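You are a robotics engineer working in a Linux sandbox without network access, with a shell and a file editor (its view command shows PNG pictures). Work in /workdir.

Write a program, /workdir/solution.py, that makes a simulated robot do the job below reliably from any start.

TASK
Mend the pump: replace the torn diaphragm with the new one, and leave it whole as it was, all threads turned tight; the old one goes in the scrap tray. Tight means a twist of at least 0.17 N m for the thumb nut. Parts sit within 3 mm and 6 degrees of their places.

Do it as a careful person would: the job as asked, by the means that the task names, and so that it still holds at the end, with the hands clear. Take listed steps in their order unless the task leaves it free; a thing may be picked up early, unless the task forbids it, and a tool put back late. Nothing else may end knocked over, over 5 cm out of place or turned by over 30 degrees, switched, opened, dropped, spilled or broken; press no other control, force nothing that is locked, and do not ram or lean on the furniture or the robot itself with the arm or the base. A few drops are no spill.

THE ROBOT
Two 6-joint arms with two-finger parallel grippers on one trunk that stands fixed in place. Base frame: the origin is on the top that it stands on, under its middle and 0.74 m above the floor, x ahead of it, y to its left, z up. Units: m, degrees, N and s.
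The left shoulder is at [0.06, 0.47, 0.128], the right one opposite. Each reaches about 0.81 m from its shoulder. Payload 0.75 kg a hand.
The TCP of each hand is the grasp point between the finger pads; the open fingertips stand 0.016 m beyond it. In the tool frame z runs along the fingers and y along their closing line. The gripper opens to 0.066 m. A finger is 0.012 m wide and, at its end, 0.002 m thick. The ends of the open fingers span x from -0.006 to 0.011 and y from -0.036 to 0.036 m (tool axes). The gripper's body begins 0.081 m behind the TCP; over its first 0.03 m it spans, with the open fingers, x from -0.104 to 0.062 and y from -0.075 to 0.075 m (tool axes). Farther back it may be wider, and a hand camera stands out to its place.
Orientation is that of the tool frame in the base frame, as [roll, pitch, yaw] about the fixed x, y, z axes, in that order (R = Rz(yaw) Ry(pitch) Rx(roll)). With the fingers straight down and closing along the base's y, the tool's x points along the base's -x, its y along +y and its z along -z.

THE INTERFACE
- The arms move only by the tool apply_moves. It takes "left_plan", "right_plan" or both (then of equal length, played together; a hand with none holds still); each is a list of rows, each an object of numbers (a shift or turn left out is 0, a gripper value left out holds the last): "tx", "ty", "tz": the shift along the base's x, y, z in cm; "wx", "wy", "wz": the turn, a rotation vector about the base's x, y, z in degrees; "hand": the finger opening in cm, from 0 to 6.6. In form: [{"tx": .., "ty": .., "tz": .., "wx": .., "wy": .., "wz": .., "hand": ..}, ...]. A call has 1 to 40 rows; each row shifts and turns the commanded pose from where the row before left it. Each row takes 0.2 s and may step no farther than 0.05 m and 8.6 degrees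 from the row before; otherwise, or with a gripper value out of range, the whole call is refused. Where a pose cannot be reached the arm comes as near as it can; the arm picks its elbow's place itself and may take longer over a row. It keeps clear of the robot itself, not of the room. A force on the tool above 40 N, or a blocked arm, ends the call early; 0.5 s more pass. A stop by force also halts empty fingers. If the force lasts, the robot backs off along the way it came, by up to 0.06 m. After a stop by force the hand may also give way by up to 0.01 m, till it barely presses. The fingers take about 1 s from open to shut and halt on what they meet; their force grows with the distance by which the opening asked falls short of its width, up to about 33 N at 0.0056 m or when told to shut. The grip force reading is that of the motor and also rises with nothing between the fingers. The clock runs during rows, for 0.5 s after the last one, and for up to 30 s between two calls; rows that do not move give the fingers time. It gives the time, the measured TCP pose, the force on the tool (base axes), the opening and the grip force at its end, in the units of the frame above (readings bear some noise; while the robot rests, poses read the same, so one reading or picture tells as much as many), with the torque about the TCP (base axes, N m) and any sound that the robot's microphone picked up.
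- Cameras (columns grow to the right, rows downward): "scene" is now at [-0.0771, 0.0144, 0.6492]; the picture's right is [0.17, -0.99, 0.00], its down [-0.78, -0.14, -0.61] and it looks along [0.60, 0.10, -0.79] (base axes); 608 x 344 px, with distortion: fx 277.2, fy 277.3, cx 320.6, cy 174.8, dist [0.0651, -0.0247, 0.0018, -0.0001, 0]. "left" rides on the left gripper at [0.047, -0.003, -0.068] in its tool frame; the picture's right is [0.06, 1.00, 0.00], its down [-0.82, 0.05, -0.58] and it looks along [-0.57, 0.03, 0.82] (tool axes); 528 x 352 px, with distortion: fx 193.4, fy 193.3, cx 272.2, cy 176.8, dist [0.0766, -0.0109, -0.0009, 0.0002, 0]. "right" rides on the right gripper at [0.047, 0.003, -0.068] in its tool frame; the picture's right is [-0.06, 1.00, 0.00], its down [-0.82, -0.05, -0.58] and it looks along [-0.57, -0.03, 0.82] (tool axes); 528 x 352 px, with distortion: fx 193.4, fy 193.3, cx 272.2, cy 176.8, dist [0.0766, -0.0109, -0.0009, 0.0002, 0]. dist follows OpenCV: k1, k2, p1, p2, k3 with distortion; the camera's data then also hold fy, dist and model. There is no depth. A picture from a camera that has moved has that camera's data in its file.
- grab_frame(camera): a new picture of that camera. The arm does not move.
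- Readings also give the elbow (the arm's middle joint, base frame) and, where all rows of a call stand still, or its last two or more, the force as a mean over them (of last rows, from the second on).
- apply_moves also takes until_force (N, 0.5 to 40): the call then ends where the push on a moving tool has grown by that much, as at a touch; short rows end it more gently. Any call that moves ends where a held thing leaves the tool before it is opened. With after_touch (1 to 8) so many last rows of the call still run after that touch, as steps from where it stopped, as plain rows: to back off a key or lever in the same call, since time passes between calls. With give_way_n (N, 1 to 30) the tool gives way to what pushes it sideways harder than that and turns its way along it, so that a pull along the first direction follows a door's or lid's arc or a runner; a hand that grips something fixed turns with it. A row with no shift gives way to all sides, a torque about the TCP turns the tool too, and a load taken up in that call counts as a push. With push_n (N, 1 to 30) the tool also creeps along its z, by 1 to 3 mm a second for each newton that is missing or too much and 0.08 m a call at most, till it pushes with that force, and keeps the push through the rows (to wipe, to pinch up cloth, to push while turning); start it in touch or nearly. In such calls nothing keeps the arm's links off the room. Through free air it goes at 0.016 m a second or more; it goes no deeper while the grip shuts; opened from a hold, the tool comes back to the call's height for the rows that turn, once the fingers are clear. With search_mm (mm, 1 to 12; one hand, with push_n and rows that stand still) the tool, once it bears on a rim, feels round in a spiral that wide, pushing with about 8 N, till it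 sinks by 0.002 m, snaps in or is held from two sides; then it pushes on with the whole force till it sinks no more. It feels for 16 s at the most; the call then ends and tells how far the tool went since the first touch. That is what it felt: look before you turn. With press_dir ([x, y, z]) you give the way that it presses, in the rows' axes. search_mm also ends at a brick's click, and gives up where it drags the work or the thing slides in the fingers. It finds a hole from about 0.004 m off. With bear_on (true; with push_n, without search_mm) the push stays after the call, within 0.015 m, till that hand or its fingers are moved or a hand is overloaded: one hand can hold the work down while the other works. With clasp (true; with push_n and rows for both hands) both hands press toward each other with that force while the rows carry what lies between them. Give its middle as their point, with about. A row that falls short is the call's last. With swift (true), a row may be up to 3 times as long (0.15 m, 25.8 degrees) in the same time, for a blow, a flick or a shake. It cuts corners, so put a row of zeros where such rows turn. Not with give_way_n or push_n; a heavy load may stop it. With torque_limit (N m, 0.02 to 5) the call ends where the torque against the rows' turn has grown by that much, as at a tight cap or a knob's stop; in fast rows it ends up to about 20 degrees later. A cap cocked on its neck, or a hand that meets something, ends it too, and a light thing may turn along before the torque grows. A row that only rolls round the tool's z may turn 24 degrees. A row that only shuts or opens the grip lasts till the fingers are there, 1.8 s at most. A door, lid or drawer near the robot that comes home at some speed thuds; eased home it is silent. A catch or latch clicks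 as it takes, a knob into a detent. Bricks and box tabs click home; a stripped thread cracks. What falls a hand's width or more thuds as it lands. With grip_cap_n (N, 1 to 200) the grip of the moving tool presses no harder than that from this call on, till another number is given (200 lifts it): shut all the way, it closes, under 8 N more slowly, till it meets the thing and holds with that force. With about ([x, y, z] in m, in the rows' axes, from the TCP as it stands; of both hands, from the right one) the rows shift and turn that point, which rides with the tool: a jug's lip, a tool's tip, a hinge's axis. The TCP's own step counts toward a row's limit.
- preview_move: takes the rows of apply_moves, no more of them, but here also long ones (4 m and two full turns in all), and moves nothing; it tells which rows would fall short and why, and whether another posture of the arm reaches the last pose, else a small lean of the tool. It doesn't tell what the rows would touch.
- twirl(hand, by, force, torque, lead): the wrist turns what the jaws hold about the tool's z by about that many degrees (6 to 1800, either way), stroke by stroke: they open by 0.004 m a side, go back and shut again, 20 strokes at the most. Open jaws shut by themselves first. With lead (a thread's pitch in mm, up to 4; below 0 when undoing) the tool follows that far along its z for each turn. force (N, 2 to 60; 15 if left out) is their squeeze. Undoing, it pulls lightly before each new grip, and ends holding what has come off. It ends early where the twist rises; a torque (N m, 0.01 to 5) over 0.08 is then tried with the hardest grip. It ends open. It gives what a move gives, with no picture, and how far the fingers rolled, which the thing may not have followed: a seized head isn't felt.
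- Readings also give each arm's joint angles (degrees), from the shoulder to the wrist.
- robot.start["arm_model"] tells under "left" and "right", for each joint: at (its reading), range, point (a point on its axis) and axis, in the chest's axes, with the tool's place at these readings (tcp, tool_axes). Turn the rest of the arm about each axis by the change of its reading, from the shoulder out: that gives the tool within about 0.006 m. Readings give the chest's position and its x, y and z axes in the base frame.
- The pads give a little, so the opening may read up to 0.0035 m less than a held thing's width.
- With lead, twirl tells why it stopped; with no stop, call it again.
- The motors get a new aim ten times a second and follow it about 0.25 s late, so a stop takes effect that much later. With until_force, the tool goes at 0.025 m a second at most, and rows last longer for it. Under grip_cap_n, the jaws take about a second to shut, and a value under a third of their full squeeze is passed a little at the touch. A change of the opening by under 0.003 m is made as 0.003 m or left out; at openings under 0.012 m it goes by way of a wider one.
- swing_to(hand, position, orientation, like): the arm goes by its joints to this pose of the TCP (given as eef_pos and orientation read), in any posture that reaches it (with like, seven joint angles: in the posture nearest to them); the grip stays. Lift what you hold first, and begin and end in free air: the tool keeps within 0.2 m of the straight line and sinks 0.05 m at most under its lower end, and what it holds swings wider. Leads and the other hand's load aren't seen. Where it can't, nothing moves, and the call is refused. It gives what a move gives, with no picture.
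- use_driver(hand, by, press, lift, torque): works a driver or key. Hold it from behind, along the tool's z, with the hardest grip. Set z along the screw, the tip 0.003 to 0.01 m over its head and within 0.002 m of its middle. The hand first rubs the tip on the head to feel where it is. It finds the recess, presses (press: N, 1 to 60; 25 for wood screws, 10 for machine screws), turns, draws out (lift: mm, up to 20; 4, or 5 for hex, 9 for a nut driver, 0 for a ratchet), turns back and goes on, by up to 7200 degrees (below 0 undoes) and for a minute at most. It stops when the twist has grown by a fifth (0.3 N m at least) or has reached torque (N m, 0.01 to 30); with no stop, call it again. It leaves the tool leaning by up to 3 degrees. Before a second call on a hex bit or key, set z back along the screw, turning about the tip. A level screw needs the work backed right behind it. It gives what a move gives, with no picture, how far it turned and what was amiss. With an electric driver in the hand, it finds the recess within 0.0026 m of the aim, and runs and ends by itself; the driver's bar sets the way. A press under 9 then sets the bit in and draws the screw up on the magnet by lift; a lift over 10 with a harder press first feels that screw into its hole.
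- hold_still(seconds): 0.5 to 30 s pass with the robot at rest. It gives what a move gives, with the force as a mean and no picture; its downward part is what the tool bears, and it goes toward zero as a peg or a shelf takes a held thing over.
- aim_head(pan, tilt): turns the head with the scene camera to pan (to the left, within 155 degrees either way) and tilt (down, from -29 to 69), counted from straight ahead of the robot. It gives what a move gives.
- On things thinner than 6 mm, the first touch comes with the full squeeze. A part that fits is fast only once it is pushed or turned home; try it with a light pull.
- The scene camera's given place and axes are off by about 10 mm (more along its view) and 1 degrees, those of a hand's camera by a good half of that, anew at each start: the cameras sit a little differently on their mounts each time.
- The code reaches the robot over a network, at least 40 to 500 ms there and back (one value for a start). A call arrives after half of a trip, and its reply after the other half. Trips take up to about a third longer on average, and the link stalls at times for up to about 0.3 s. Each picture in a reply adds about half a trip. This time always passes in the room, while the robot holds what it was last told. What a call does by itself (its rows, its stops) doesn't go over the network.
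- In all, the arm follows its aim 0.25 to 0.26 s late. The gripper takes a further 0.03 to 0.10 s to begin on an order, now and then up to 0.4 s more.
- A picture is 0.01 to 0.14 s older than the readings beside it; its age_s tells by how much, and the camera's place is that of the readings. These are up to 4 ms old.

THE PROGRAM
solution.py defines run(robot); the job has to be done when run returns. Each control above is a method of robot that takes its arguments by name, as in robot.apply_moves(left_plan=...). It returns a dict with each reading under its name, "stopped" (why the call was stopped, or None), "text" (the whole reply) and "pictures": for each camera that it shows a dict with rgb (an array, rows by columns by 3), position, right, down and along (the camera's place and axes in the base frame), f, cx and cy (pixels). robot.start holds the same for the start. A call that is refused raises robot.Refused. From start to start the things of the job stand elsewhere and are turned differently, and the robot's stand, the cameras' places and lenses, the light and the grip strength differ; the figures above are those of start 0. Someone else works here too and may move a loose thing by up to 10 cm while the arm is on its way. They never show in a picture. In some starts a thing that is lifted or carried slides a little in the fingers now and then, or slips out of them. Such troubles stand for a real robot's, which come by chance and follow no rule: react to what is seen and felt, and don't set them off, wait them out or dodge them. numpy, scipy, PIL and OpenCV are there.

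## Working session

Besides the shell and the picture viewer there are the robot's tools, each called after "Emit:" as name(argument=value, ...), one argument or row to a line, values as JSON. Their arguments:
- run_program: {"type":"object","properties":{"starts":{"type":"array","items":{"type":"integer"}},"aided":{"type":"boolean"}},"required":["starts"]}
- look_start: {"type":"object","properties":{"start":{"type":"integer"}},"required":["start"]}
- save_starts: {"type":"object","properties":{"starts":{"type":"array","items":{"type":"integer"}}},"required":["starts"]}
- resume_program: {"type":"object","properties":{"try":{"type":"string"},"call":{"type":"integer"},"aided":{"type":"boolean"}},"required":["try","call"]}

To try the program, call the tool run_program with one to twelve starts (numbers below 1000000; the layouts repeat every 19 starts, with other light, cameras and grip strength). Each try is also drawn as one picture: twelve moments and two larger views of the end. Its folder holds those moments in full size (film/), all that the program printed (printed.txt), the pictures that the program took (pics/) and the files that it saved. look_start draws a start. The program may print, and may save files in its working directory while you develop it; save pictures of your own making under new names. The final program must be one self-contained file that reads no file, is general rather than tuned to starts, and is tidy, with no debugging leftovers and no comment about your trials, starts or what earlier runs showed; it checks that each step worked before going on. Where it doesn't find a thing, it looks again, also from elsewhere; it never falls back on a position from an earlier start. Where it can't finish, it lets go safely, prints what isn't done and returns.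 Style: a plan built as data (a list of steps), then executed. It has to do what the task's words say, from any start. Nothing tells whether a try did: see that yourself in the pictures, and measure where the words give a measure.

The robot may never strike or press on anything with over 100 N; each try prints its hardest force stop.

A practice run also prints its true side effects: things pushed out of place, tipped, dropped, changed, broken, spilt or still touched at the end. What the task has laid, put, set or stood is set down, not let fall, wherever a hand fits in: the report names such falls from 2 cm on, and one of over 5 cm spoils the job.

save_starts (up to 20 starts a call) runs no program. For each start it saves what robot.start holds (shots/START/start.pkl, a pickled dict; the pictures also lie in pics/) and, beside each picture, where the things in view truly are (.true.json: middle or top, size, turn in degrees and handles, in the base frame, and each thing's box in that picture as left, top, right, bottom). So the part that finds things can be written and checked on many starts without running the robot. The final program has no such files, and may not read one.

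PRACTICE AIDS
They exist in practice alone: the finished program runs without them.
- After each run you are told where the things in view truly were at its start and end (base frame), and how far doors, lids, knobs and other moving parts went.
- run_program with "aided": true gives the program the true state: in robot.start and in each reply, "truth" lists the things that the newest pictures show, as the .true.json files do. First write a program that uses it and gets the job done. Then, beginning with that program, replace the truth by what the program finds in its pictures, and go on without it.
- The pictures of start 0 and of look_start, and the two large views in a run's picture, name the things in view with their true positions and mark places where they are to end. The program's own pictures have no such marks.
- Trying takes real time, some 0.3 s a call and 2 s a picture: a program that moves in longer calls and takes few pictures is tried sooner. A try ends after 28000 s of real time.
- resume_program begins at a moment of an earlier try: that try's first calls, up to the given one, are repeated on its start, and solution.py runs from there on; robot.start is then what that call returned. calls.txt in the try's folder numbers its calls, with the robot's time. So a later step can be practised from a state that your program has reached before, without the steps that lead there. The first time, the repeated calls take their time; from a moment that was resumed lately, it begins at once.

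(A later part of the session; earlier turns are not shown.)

```bash
cd /workdir/runs/004_start0; head -c 900 printed.txt; echo; grep -E "^(ax|still)" printed.txt | sed -E 's/ t [0-9.]+//; s/ T .*//' 
```

```text
go t 2.8 p [0.1519 0.0984 0.2594] err mm [-0.1  3.4 -0.6] rot [0.4 0.5 0.5] F [-1.0, 4.4, -2.8] T [0.03, -0.01, 0.03] gap 0.0661 0.0 
{'stopped': None, 'text': 'taken', 'taken': '', 'truth': [{'name': 'new diaphragm', 'centre': [0.237, -0.078, 0.006], 'size': [0.054, 0.054, 0.012], 'yaw': 163.0, 'tilt': 0, 'foot_top_z': [0.0, 0.012]}, {'name': 'valve head', 'centre': [0.152, 0.095, 0.124], 'size': [0.098, 0.054, 0.028], 'yaw': 45.0, 'tilt': 0, 'foot_top_z': [0.11, 0.138]}, {'name': 'thumb nut', 'centre': [0.152, 0.069, 0.146], 'size': [0.024, 0.023, 0.017], 'yaw': 45.0, 'tilt': 0, 'foot_top_z': [0.138, 0.155]}, {'name': 'thumb nut', 'centre': [0.152, 0.122, 0.146], 'size': [0.024, 0.023, 0.017], 'yaw': 45.0, 'tilt': 0, 'foot_top_z': [0.138, 0.155]}, {'name': 'torn diaphragm', 'centre': [0.152, 0.095, 0.104], 'size': [0.054, 0.054, 0.012], 'yaw': 45.0, 'tilt': 0, 'foot_top_z': [0.098, 0.1
still p [0.1522 0.0955 0.1908] err mm [0.2 0.5 0.8] rot [0.1 0.4 0.1] F [0.9, -0.1, 1.3]
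still p [0.1521 0.0957 0.1905] err mm [0.1 0.7 0.5] rot [0.2 0.5 0.1] F [1.0, -1.5, 0.6]
ax0 1 p [0.1522 0.0957 0.1903] err mm [-1.8  0.7  0.3] rot [ 0.2  0.5 -0.1] F [0.2, -0.2, 0.4]
ax0 1 p [0.1543 0.0962 0.1901] err mm [-1.7  1.2  0.1] rot [ 0.2  0.5 -0.1] F [-1.5, 0.7, 1.1]
ax0 1 p [0.1561 0.0964 0.1899] err mm [-1.9  1.4 -0.1] rot [ 0.2  0.5 -0.1] F [-1.0, 1.6, -0.2]
ax0 1 p [0.1579 0.097  0.1901] err mm [-2.1  2.   0.1] rot [ 0.2  0.5 -0.1] F [-0.7, 1.6, -1.1]
ax0 1 p [0.1596 0.0972 0.1899] err mm [-2.4  2.2 -0.1] rot [ 0.2  0.5 -0.1] F [-1.0, 3.9, -1.9]
ax0 1 p [0.1609 0.0973 0.1897] err mm [-3.1  2.3 -0.3] rot [ 0.2  0.5 -0.1] F [-1.5, 4.9, -1.1]
ax0 -1 p [0.1612 0.0974 0.1899] err mm [-0.8  2.4 -0.1] rot [ 0.2  0.5 -0.1] F [0.1, 2.3, -0.5]
ax0 -1 p [0.1607 0.0971 0.19  ] err mm [0.7 2.1 0. ] rot [0.2 0.5 0. ] F [-0.1, 1.9, -1.1]
ax0 -1 p [0.1584 0.0964 0.1898] err mm [ 0.4  1.4 -0.2] rot [0.2 0.5 0. ] F [0.1, 0.3, 2.2]
ax0 -1 p [0.1567 0.0958 0.1897] err mm [ 0.7  0.8 -0.3] rot [0.2 0.5 0. ] F [0.5, 0.1, 1.2]
ax0 -1 p [0.155  0.0956 0.1896] err mm [ 1.   0.6 -0.4] rot [0.2 0.5 0. ] F [0.2, -0.6, 1.4]
ax0 -1 p [0.1526 0.0952 0.1895] err mm [ 0.6  0.2 -0.5] rot [0.2 0.5 0. ] F [0.6, -1.0, 1.0]
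ax0 -1 p [0.1509 0.0948 0.1893] err mm [ 0.9 -0.2 -0.7] rot [0.3 0.5 0. ] F [0.9, -1.9, 1.8]
ax0 -1 p [0.148  0.0947 0.1883] err mm [ 0.  -0.3 -1.7] rot [0.4 0.5 0. ] F [1.0, -2.3, 2.3]
ax0 -1 p [0.1461 0.0949 0.1878] err mm [ 0.1 -0.1 -2.2] rot [0.5 0.5 0. ] F [1.3, -2.9, 2.1]
ax0 -1 p [0.1444 0.095  0.1869] err mm [ 0.4  0.  -3.1] rot [0.6 0.6 0. ] F [1.1, -3.5, 2.0]
ax0 -1 p [0.1429 0.0949 0.1869] err mm [ 0.9 -0.1 -3.1] rot [0.6 0.6 0. ] F [0.6, -1.9, 2.4]
ax0 -1 p [0.1409 0.0945 0.1864] err mm [ 0.9 -0.5 -3.6] rot [0.6 0.6 0. ] F [0.7, -1.6, 1.5]
ax0 1 p [0.1405 0.0945 0.1863] err mm [-1.5 -0.5 -3.7] rot [ 0.7  0.6 -0.1] F [0.5, -1.2, 0.8]
ax0 1 p [0.142  0.0949 0.1866] err mm [-2.  -0.1 -3.4] rot [ 0.7  0.6 -0.1] F [0.5, -2.1, 0.4]
ax0 1 p [0.1442 0.0952 0.1864] err mm [-1.8  0.2 -3.6] rot [ 0.7  0.6 -0.1] F [0.8, -1.6, 0.3]
ax0 1 p [0.1452 0.0955 0.1864] err mm [-2.8  0.5 -3.6] rot [ 0.7  0.6 -0.1] F [-0.4, 0.5, -0.2]
ax0 1 p [0.1475 0.0959 0.1865] err mm [-2.5  0.9 -3.5] rot [ 0.6  0.6 -0.1] F [1.0, -0.1, -0.8]
ax0 1 p [0.1494 0.0966 0.1864] err mm [-2.6  1.6 -3.6] rot [ 0.6  0.6 -0.1] F [-0.9, 0.4, -1.4]
ax1 1 p [0.1508 0.0965 0.1865] err mm [-1.2 -0.5 -3.5] rot [ 0.6  0.6 -0.1] F [-0.2, -0.5, 0.0]
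ax1 1 p [0.151  0.0974 0.1857] err mm [-1.  -1.6 -4.3] rot [ 0.8  0.6 -0.1] F [1.2, -3.4, 0.9]
ax1 1 p [0.1506 0.0996 0.1832] err mm [-1.4 -1.4 -6.8] rot [ 1.2  0.7 -0.1] F [1.9, -4.3, 1.8]
ax1 1 p [0.1509 0.1011 0.181 ] err mm [-1.1 -1.9 -9. ] rot [ 1.5  0.8 -0.1] F [1.1, -5.5, 2.3]
ax1 1 p [0.1507 0.1028 0.1807] err mm [-1.3 -2.2 -9.3] rot [ 1.5  0.8 -0.1] F [0.6, -5.7, 1.8]
ax1 1 p [0.1506 0.1053 0.182 ] err mm [-1.4 -1.7 -8. ] rot [ 1.4  0.8 -0.1] F [2.0, -5.1, 1.6]
ax1 -1 p [0.1507 0.1054 0.182 ] err mm [-1.3  0.4 -8. ] rot [ 1.4  0.8 -0.1] F [-0.2, -1.6, -0.5]
ax1 -1 p [0.1507 0.1054 0.1822] err mm [-1.3  2.4 -7.8] rot [ 1.4  0.8 -0.1] F [0.2, 0.7, -1.8]
ax1 -1 p [0.1509 0.1044 0.1833] err mm [-1.1  3.4 -6.7] rot [ 1.2  0.7 -0.1] F [-0.7, 1.2, -1.3]
ax1 -1 p [0.1515 0.102  0.1863] err mm [-0.5  3.  -3.7] rot [ 0.7  0.6 -0.1] F [-0.3, 4.4, -2.9]
ax1 -1 p [0.1518 0.1001 0.1888] err mm [-0.2  3.1 -1.2] rot [ 0.2  0.5 -0.1] F [-0.9, 4.9, -2.7]
ax1 -1 p [0.1521 0.0984 0.189 ] err mm [ 0.1  3.4 -1. ] rot [ 0.1  0.4 -0.1] F [-0.5, 5.5, -2.2]
ax1 -1 p [0.1517 0.096  0.189 ] err mm [-0.3  3.  -1. ] rot [0.1 0.4 0. ] F [-1.2, 3.9, -1.0]
ax1 -1 p [0.152  0.0947 0.1889] err mm [ 0.   3.7 -1.1] rot [ 0.1  0.4 -0.1] F [-1.3, 5.0, -2.3]
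ax1 -1 p [0.1515 0.0925 0.1889] err mm [-0.5  3.5 -1.1] rot [0.1 0.4 0. ] F [-2.3, 3.6, -2.0]
ax1 -1 p [0.1521 0.0905 0.1885] err mm [ 0.1  3.5 -1.5] rot [ 0.1  0.4 -0.1] F [-1.3, 4.4, -2.0]
ax1 -1 p [0.1518 0.0881 0.1891] err mm [-0.2  3.1 -0.9] rot [0.1 0.4 0. ] F [-0.6, 5.4, -2.5]
ax1 -1 p [0.1521 0.086  0.1892] err mm [ 0.1  3.  -0.8] rot [0.1 0.4 0. ] F [-1.4, 5.0, -2.2]
ax1 1 p [0.1521 0.0859 0.1893] err mm [ 0.1  0.9 -0.7] rot [ 0.1  0.4 -0.1] F [0.0, 0.5, -0.1]
ax1 1 p [0.1521 0.086  0.1892] err mm [ 0.1 -1.  -0.8] rot [ 0.1  0.4 -0.1] F [1.1, -1.3, 1.5]
ax1 1 p [0.1517 0.0877 0.1867] err mm [-0.3 -1.3 -3.3] rot [ 0.6  0.6 -0.1] F [1.6, -3.0, 0.8]
ax1 1 p [0.1512 0.0893 0.1846] err mm [-0.8 -1.7 -5.4] rot [ 1.   0.7 -0.1] F [0.8, -4.4, 1.1]
ax1 1 p [0.1511 0.0912 0.1824] err mm [-0.9 -1.8 -7.6] rot [ 1.3  0.8 -0.1] F [0.2, -5.6, 2.2]
ax1 1 p [0.1513 0.0933 0.1805] err mm [-0.7 -1.7 -9.5] rot [ 1.5  0.8 -0.1] F [1.6, -5.7, 1.3]
ax2 1 p [0.1514 0.0937 0.1815] err mm [ -0.6  -1.3 -10.5] rot [ 1.4  0.8 -0.1] F [0.6, -4.1, -0.3]
ax2 1 p [0.1511 0.0946 0.1816] err mm [ -0.9  -0.4 -12.4] rot [ 1.6  0.9 -0.1] F [-0.2, -1.6, -2.9]
ax2 1 p [0.151  0.0956 0.182 ] err mm [ -1.    0.6 -14. ] rot [ 1.9  0.9 -0.1] F [-0.2, -0.4, -2.0]
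ax2 1 p [0.1507 0.096  0.1839] err mm [ -1.3   1.  -14.1] rot [ 2.   1.  -0.1] F [-0.5, 0.5, -2.2]
ax2 1 p [0.1507 0.0959 0.1856] err mm [ -1.3   0.9 -14.4] rot [ 2.   1.  -0.1] F [0.0, -0.8, -2.6]
ax2 1 p [0.1508 0.0958 0.1873] err mm [ -1.2   0.8 -14.7] rot [ 2.   1.  -0.1] F [-0.2, 0.1, -2.8]
ax2 -1 p [0.1508 0.0957 0.1877] err mm [ -1.2   0.7 -12.3] rot [ 1.9  0.9 -0.1] F [1.0, -2.4, -1.3]
ax2 -1 p [0.1508 0.0952 0.1879] err mm [ -1.2   0.2 -10.1] rot [ 1.8  0.9 -0.1] F [1.2, -3.1, -0.3]
ax2 -1 p [0.1513 0.0937 0.1881] err mm [-0.7 -1.3 -7.9] rot [ 1.3  0.8 -0.1] F [0.9, -5.2, 1.0]
ax2 -1 p [0.1513 0.0938 0.1867] err mm [-0.7 -1.2 -7.3] rot [ 1.3  0.8 -0.1] F [1.3, -5.1, 1.3]
ax2 -1 p [0.1514 0.0939 0.1853] err mm [-0.6 -1.1 -6.7] rot [ 1.2  0.7 -0.1] F [0.7, -5.1, 1.7]
ax2 -1 p [0.1515 0.0938 0.183 ] err mm [-0.5 -1.2 -7. ] rot [ 1.2  0.7 -0.1] F [1.5, -5.2, 1.8]
ax2 -1 p [0.1515 0.0937 0.1819] err mm [-0.5 -1.3 -6.1] rot [ 1.1  0.7 -0.1] F [0.9, -4.0, 1.9]
ax2 -1 p [0.1515 0.0942 0.1804] err mm [-0.5 -0.8 -5.6] rot [ 1.1  0.7 -0.1] F [2.0, -4.0, 2.0]
ax2 -1 p [0.1514 0.0945 0.1784] err mm [-0.6 -0.5 -5.6] rot [ 1.2  0.7 -0.1] F [1.8, -4.8, 1.6]
ax2 -1 p [0.1515 0.0942 0.1772] err mm [-0.5 -0.8 -4.8] rot [1.  0.7 0. ] F [1.4, -4.0, 2.9]
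ax2 -1 p [0.1515 0.0945 0.1749] err mm [-0.5 -0.5 -5.1] rot [0.9 0.6 0. ] F [1.4, -3.7, 2.1]
ax2 -1 p [0.1516 0.0941 0.1746] err mm [-0.4 -0.9 -3.4] rot [0.8 0.6 0. ] F [0.8, -3.8, 2.3]
ax2 1 p [0.1516 0.0942 0.1745] err mm [-0.4 -0.8 -5.5] rot [0.8 0.6 0. ] F [1.2, -2.4, -1.0]
ax2 1 p [0.1514 0.0948 0.1746] err mm [-0.6 -0.2 -7.4] rot [1.  0.7 0. ] F [-0.5, -1.2, -0.9]
ax2 1 p [0.1511 0.0957 0.1747] err mm [-0.9  0.7 -9.3] rot [1.2 0.7 0. ] F [0.1, 0.4, -1.9]
ax2 1 p [0.151  0.0964 0.1756] err mm [ -1.    1.4 -10.4] rot [1.4 0.8 0. ] F [-0.2, 1.5, -3.8]
ax2 1 p [0.151  0.0967 0.1775] err mm [ -1.    1.7 -10.5] rot [1.4 0.8 0. ] F [-1.0, 2.0, -2.4]
ax2 1 p [0.1511 0.0965 0.1794] err mm [ -0.9   1.5 -10.6] rot [1.5 0.8 0. ] F [-0.2, 2.1, -3.1]
```

```bash
cd /workdir/runs/004_start0; python3 - <<'EOF'
import pickle,cv2,numpy as np
d=pickle.load(open('log.pkl','rb'))
L=d['log']
ims=[]
for k,l in enumerate(L):
    im=l['pic']['rgb'][:,:,::-1].copy(); cv2.putText(im,str(k),(5,20),0,0.7,(0,0,255),2); ims.append(im)
print(len(ims))
sel=[1,2,3,7,8,9,13,14,15,19,22,24]
cv2.imwrite('/tmp/m.png',np.vstack([np.hstack([ims[j] for j in sel[i:i+3]]) for i in range(0,12,3)]))
EOF
```

```text
25
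```

View /tmp/m.png

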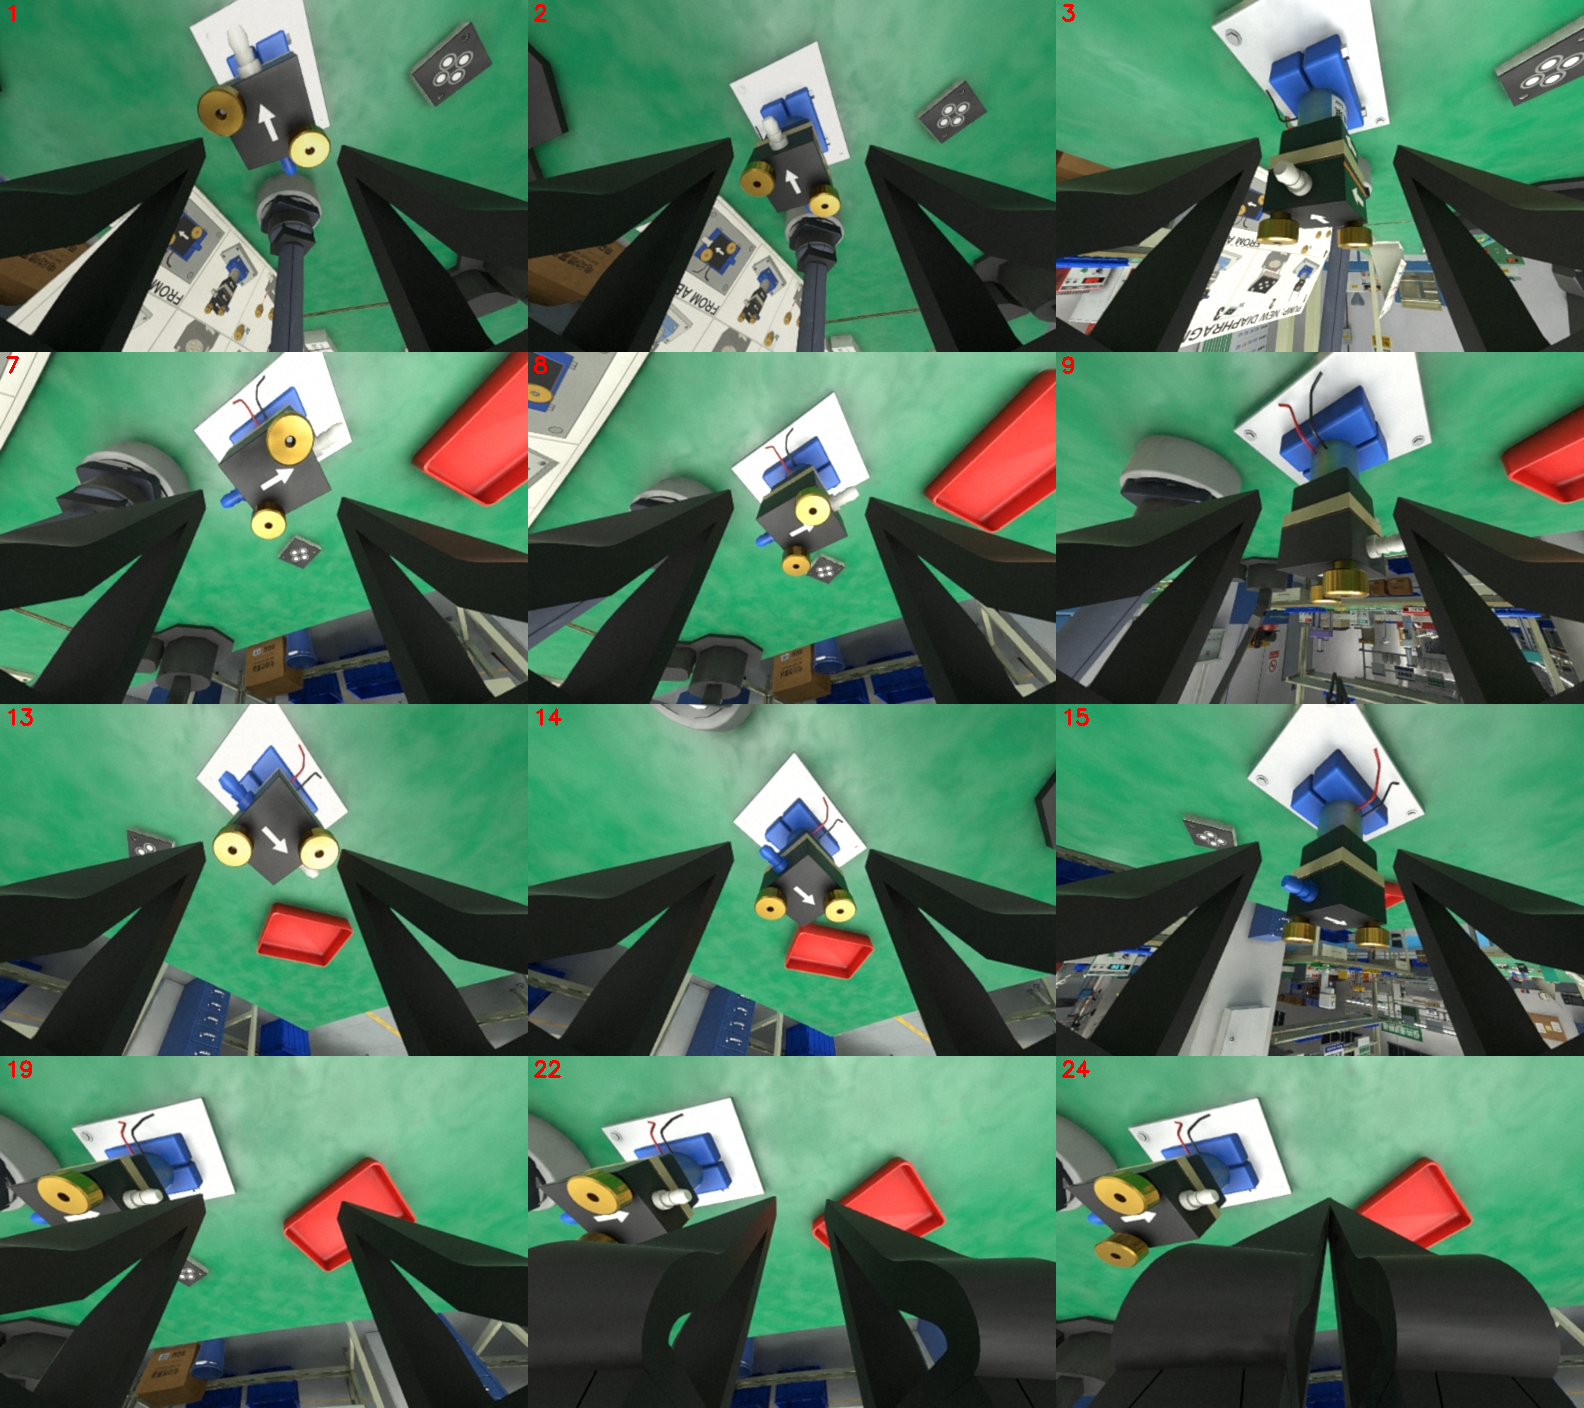

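```bash
cd /workdir/dev; cat > zoom.py <<'EOF'
import cv2,numpy as np
def zoom(rgb,x0,y0,x1,y1,s,grid=20,gamma=1.0):
    im=rgb[y0:y1,x0:x1,::-1]
    if gamma!=1: im=(255*(im/255.)**gamma).astype(np.uint8)
    im=cv2.resize(im,None,fx=s,fy=s,interpolation=cv2.INTER_CUBIC)
    if grid:
        for x in range((x0//grid+1)*grid,x1,grid):
            X=int((x-x0+.5)*s); cv2.line(im,(X,0),(X,8),(0,0,255),1); cv2.putText(im,str(x),(X-12,20),0,0.4,(0,0,255),1)
            for y in range((y0//grid+1)*grid,y1,grid):
                cv2.circle(im,(X,int((y-y0+.5)*s)),1,(255,0,255),-1)
        for y in range((y0//grid+1)*grid,y1,grid):
            Y=int((y-y0+.5)*s); cv2.line(im,(0,Y),(8,Y),(0,0,255),1); cv2.putText(im,str(y),(10,Y+4),0,0.4,(0,0,255),1)
    return im
EOF
python3 - <<'EOF'
import pickle,cv2,numpy as np
from zoom import zoom
L=pickle.load(open('/workdir/runs/004_start0/log.pkl','rb'))['log']
a=zoom(L[9]['pic']['rgb'],170,0,380,260,4,gamma=0.7); b=zoom(L[14]['pic']['rgb'],190,30,360,238,5,gamma=0.7)
cv2.imwrite('/tmp/m.png',np.hstack([a,b]))
EOF
```

```text
(no output)
```

View /tmp/m.png

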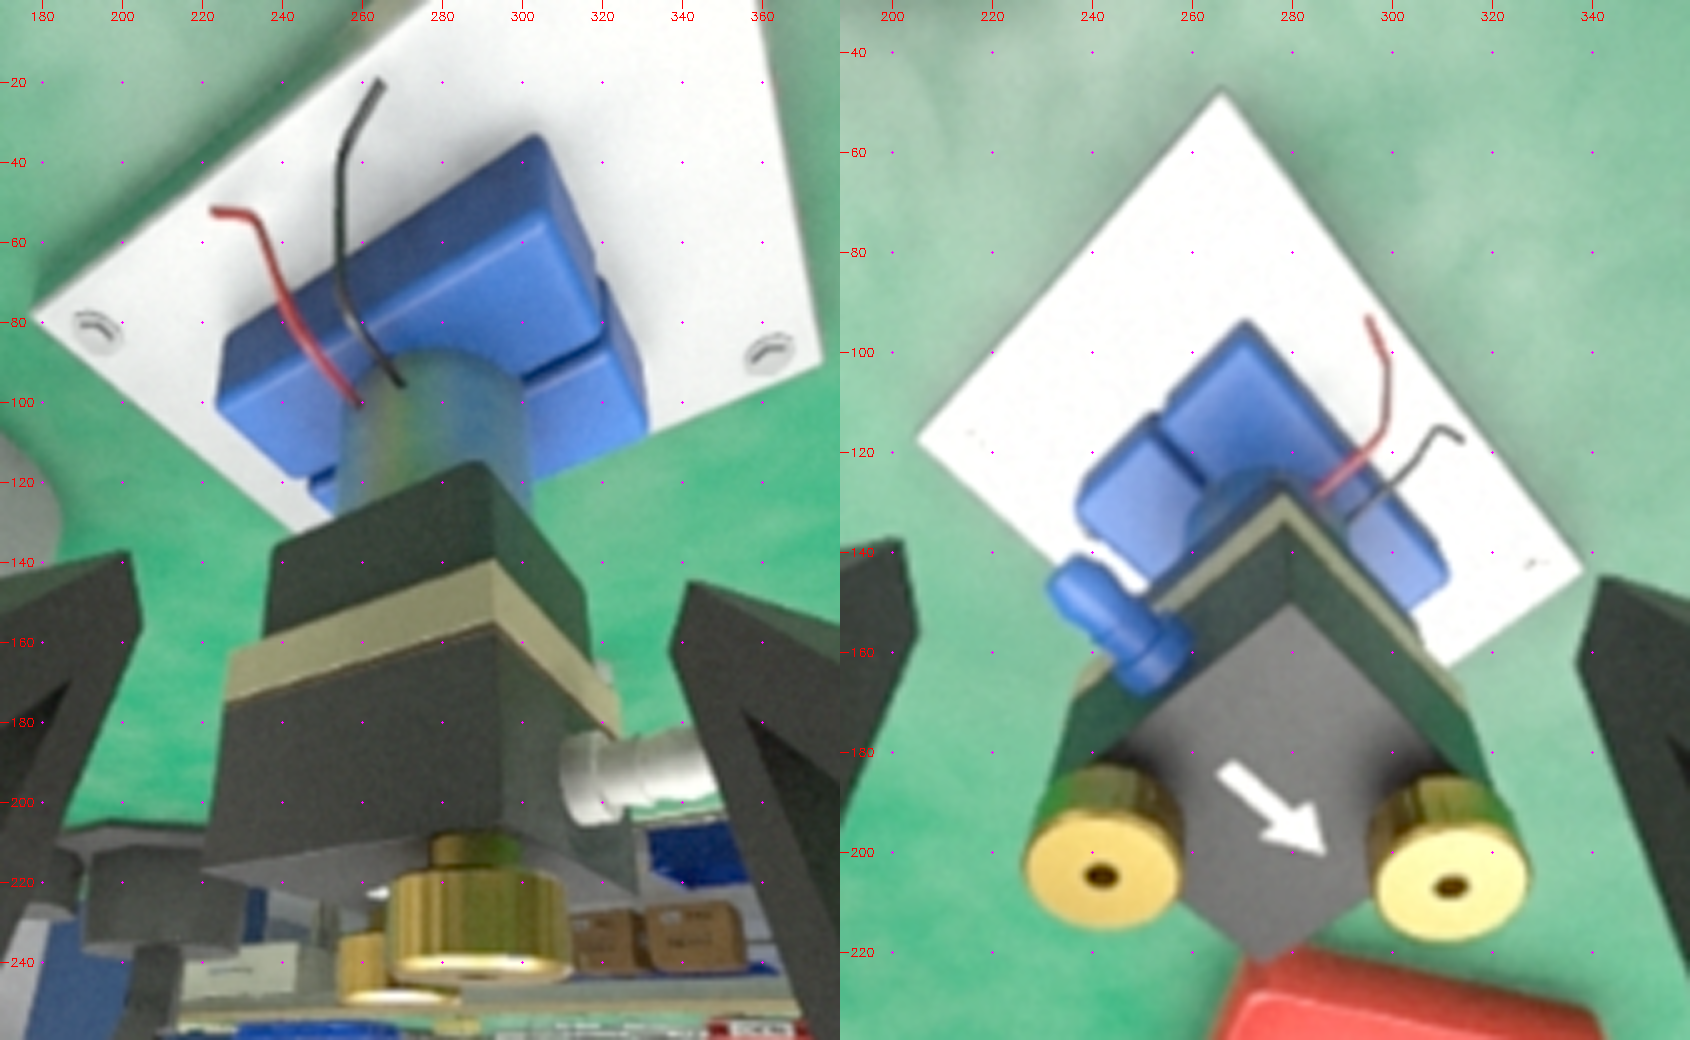

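```bash
cd /workdir/dev; cat > geo.py <<'EOF'
import numpy as np, cv2
from scipy.spatial.transform import Rotation as Rot
def frame(p=(0,0,0),R=None):
    T=np.eye(4); T[:3,3]=p
    if R is not None: T[:3,:3]=R
    return T
def rz(deg):
    c,s=np.cos(np.radians(deg)),np.sin(np.radians(deg)); return np.array([[c,-s,0],[s,c,0],[0,0,1.]])
def inv(T):
    return frame(-T[:3,:3].T@T[:3,3],T[:3,:3].T)
def twist(x):
    return frame(x[:3],cv2.Rodrigues(np.asarray(x[3:6],float))[0])
def untwist(T):
    return np.r_[T[:3,3],Rot.from_matrix(T[:3,:3]).as_rotvec()]
def carry(T,P):
    return P@T[:3,:3].T+T[:3,3]
def cam_frame(pic):
    R=np.array([pic['right'],pic['down'],pic['along']],float).T
    return frame(pic['position'],Rot.from_matrix(R).as_matrix())
def tool_frame(r,h):
    return frame(r[h+'_eef_pos'],Rot.from_euler('xyz',r[h+'_orientation'],degrees=True).as_matrix())
def project(pic,P):
    z=np.maximum(P[...,2],1e-3)
    x,y=np.clip(P[...,0]/z,-1.9,1.9),np.clip(P[...,1]/z,-1.5,1.5)
    k1,k2,p1,p2,k3=pic['dist']; r2=x*x+y*y
    g=1+r2*(k1+r2*(k2+r2*k3))
    return np.stack([pic['f']*(x*g+2*p1*x*y+p2*(r2+2*x*x))+pic['cx'],pic['fy']*(y*g+p1*(r2+2*y*y)+2*p2*x*y)+pic['cy']],-1)
def rays(pic,uv):
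    K=np.array([[pic['f'],0,pic['cx']],[0,pic['fy'],pic['cy']],[0,0,1.]])
    n=cv2.undistortPoints(np.asarray(uv,float).reshape(-1,1,2),K,np.asarray(pic['dist'],float)).reshape(-1,2)
    return np.c_[n,np.ones(len(n))]
EOF
python3 - <<'EOF'
import pickle
from geo import *
from scipy.optimize import least_squares
np.set_printoptions(precision=4,suppress=True)
L=pickle.load(open('/workdir/runs/004_start0/log.pkl','rb'))['log']
Tp=frame([.152,.095,0],rz(45))
def pts(v):
    a,b,zp,c,zb,d,e,zc,s=v; h=.027
    return {14:[((-s,-s,.155),(242,204.5)),((s,s,.155),(311.7,206.7)),((-h,h,.138),(280,150)),((h,-h,.138),(274,223)),((-a,b,zp),(266,47)),((-a,-b,zp),(205,117.5)),((a,b,zp),(339,144)),((-h,h,.11),(278.5,133)),((-d,e,zc),(271,96)),((d,e,zc),(312,146)),((-d,-e,zc),(236,132))],
    9:[((-a,b,zp),(177,78)),((a,-b,zp),(375.5,90)),((-h,h,.138),(220,217)),((h,-h,.138),(329,223)),((h,h,.11),(292.5,155.5)),((h,h,.098),(292.5,139)),((-h,h,.098),(227,162)),((-h,h,.11),(226,175)),((c,c,zb),(288.5,114)),((-c,c,zb),(238,136)),((c,-c,zb),(315.5,147)),((d,e,zc),(306,52)),((d,e,zp),(304,32.5)),((-d,e,zc),(223,101)),((-d,e,zp),(226,82)),((d,-e,zc),(332,105))]}
def res(x):
    P=pts(x[12:]);o=[]
    for i,k in enumerate(P):
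        pic=L[k]['pic'];T=inv(cam_frame(pic)@twist(x[6*i:6*i+6]))@Tp
        o.append((project(pic,carry(T,np.array([p for p,_ in P[k]])))-np.array([u for _,u in P[k]])).ravel())
    return np.concatenate(o)
r=least_squares(res,np.r_[np.zeros(12),.065,.05,.01,.023,.07,.035,.025,.03,.0185],x_scale=0.01)
print(r.x[:3],np.degrees(r.x[3:6]),r.x[6:9],np.degrees(r.x[9:12]),r.x[12:],np.round(r.fun,1))
EOF
```

```text
[-0.0049 -0.0015 -0.0049] [ 0.0975 -1.667  -0.4288] [-0.0053  0.005   0.0009] [-1.6488 -0.0299  1.4121] [0.0741 0.0543 0.0125 0.023  0.0745 0.0393 0.0285 0.0339 0.0184] [ 0.   0.1  0.   0.3 -0.2 -0.7  0.1 -0.   0.3  0.3 -0.6  0.   0.5 -0.1
  0.2  0.5 -0.5  1.2  0.  -0.6  0.2 -1.3  0.1  0.5 -0.2  0.  -0.1 -1.3
  0.2 -0.4  0.4  0.8 -0.1 -0.2  0.  -0.5 -0.9  1.4  0.6  0.2 -0.3  0.1
 -0.4 -0.3 -0.3  0.   0.4 -1.3  0.5 -0.4 -0.   0.7 -0.3  1. ]
```

```bash
cd /workdir/dev; python3 - <<'EOF'
import pickle,cv2,numpy as np
from zoom import zoom
from geo import *
np.set_printoptions(precision=4,suppress=True)
for s in (0,1,2,3):
    d=pickle.load(open(f'/workdir/shots/{s}/start.pkl','rb'))
    for h in ('left','right'):
        p=d['pictures'][h]
        T=inv(tool_frame(d,h))@cam_frame(p); print(s,h,T[:3,3],Rot.from_matrix(T[:3,:3]).as_euler('xyz',degrees=True),p['cx'],p['cy'],p['f'],p['dist'],p['rgb'].shape)
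L=pickle.load(open('/workdir/runs/004_start0/log.pkl','rb'))['log']
a=zoom(L[19]['pic']['rgb'],0,110,528,352,3,gamma=0.5); b=zoom(L[22]['pic']['rgb'],0,110,528,352,3,gamma=0.5)
cv2.imwrite('/tmp/m.png',np.vstack([a,b]))
EOF
```

```text
0 left [ 0.047  -0.0025 -0.0686] [-35.069   -0.0182  86.5262] 272.2 176.8 193.4 [ 0.0766 -0.0109 -0.0009  0.0002  0.    ] (352, 528, 3)
0 right [ 0.0459  0.0028 -0.0685] [-35.129   -0.0672  93.3651] 272.2 176.8 193.4 [ 0.0766 -0.0109 -0.0009  0.0002  0.    ] (352, 528, 3)
1 left [ 0.047  -0.0024 -0.0682] [-35.1429  -0.0777  86.5177] 272.2 176.8 193.4 [ 0.0766 -0.0109 -0.0009  0.0002  0.    ] (352, 528, 3)
1 right [ 0.0462  0.0023 -0.0685] [-35.0701  -0.0799  93.3397] 272.2 176.8 193.4 [ 0.0766 -0.0109 -0.0009  0.0002  0.    ] (352, 528, 3)
2 left [ 0.0466 -0.0026 -0.0681] [-35.1945   0.054   86.5845] 272.2 176.8 193.4 [ 0.0766 -0.0109 -0.0009  0.0002  0.    ] (352, 528, 3)
2 right [ 0.047   0.0021 -0.0684] [-35.2111   0.0687  93.4312] 272.2 176.8 193.4 [ 0.0766 -0.0109 -0.0009  0.0002  0.    ] (352, 528, 3)
3 left [ 0.0469 -0.0032 -0.0683] [-35.0464   0.0201  86.6976] 272.2 176.8 193.4 [ 0.0766 -0.0109 -0.0009  0.0002  0.    ] (352, 528, 3)
3 right [ 0.0477  0.0025 -0.0682] [-35.1184   0.0092  93.5139] 272.2 176.8 193.4 [ 0.0766 -0.0109 -0.0009  0.0002  0.    ] (352, 528, 3)
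```

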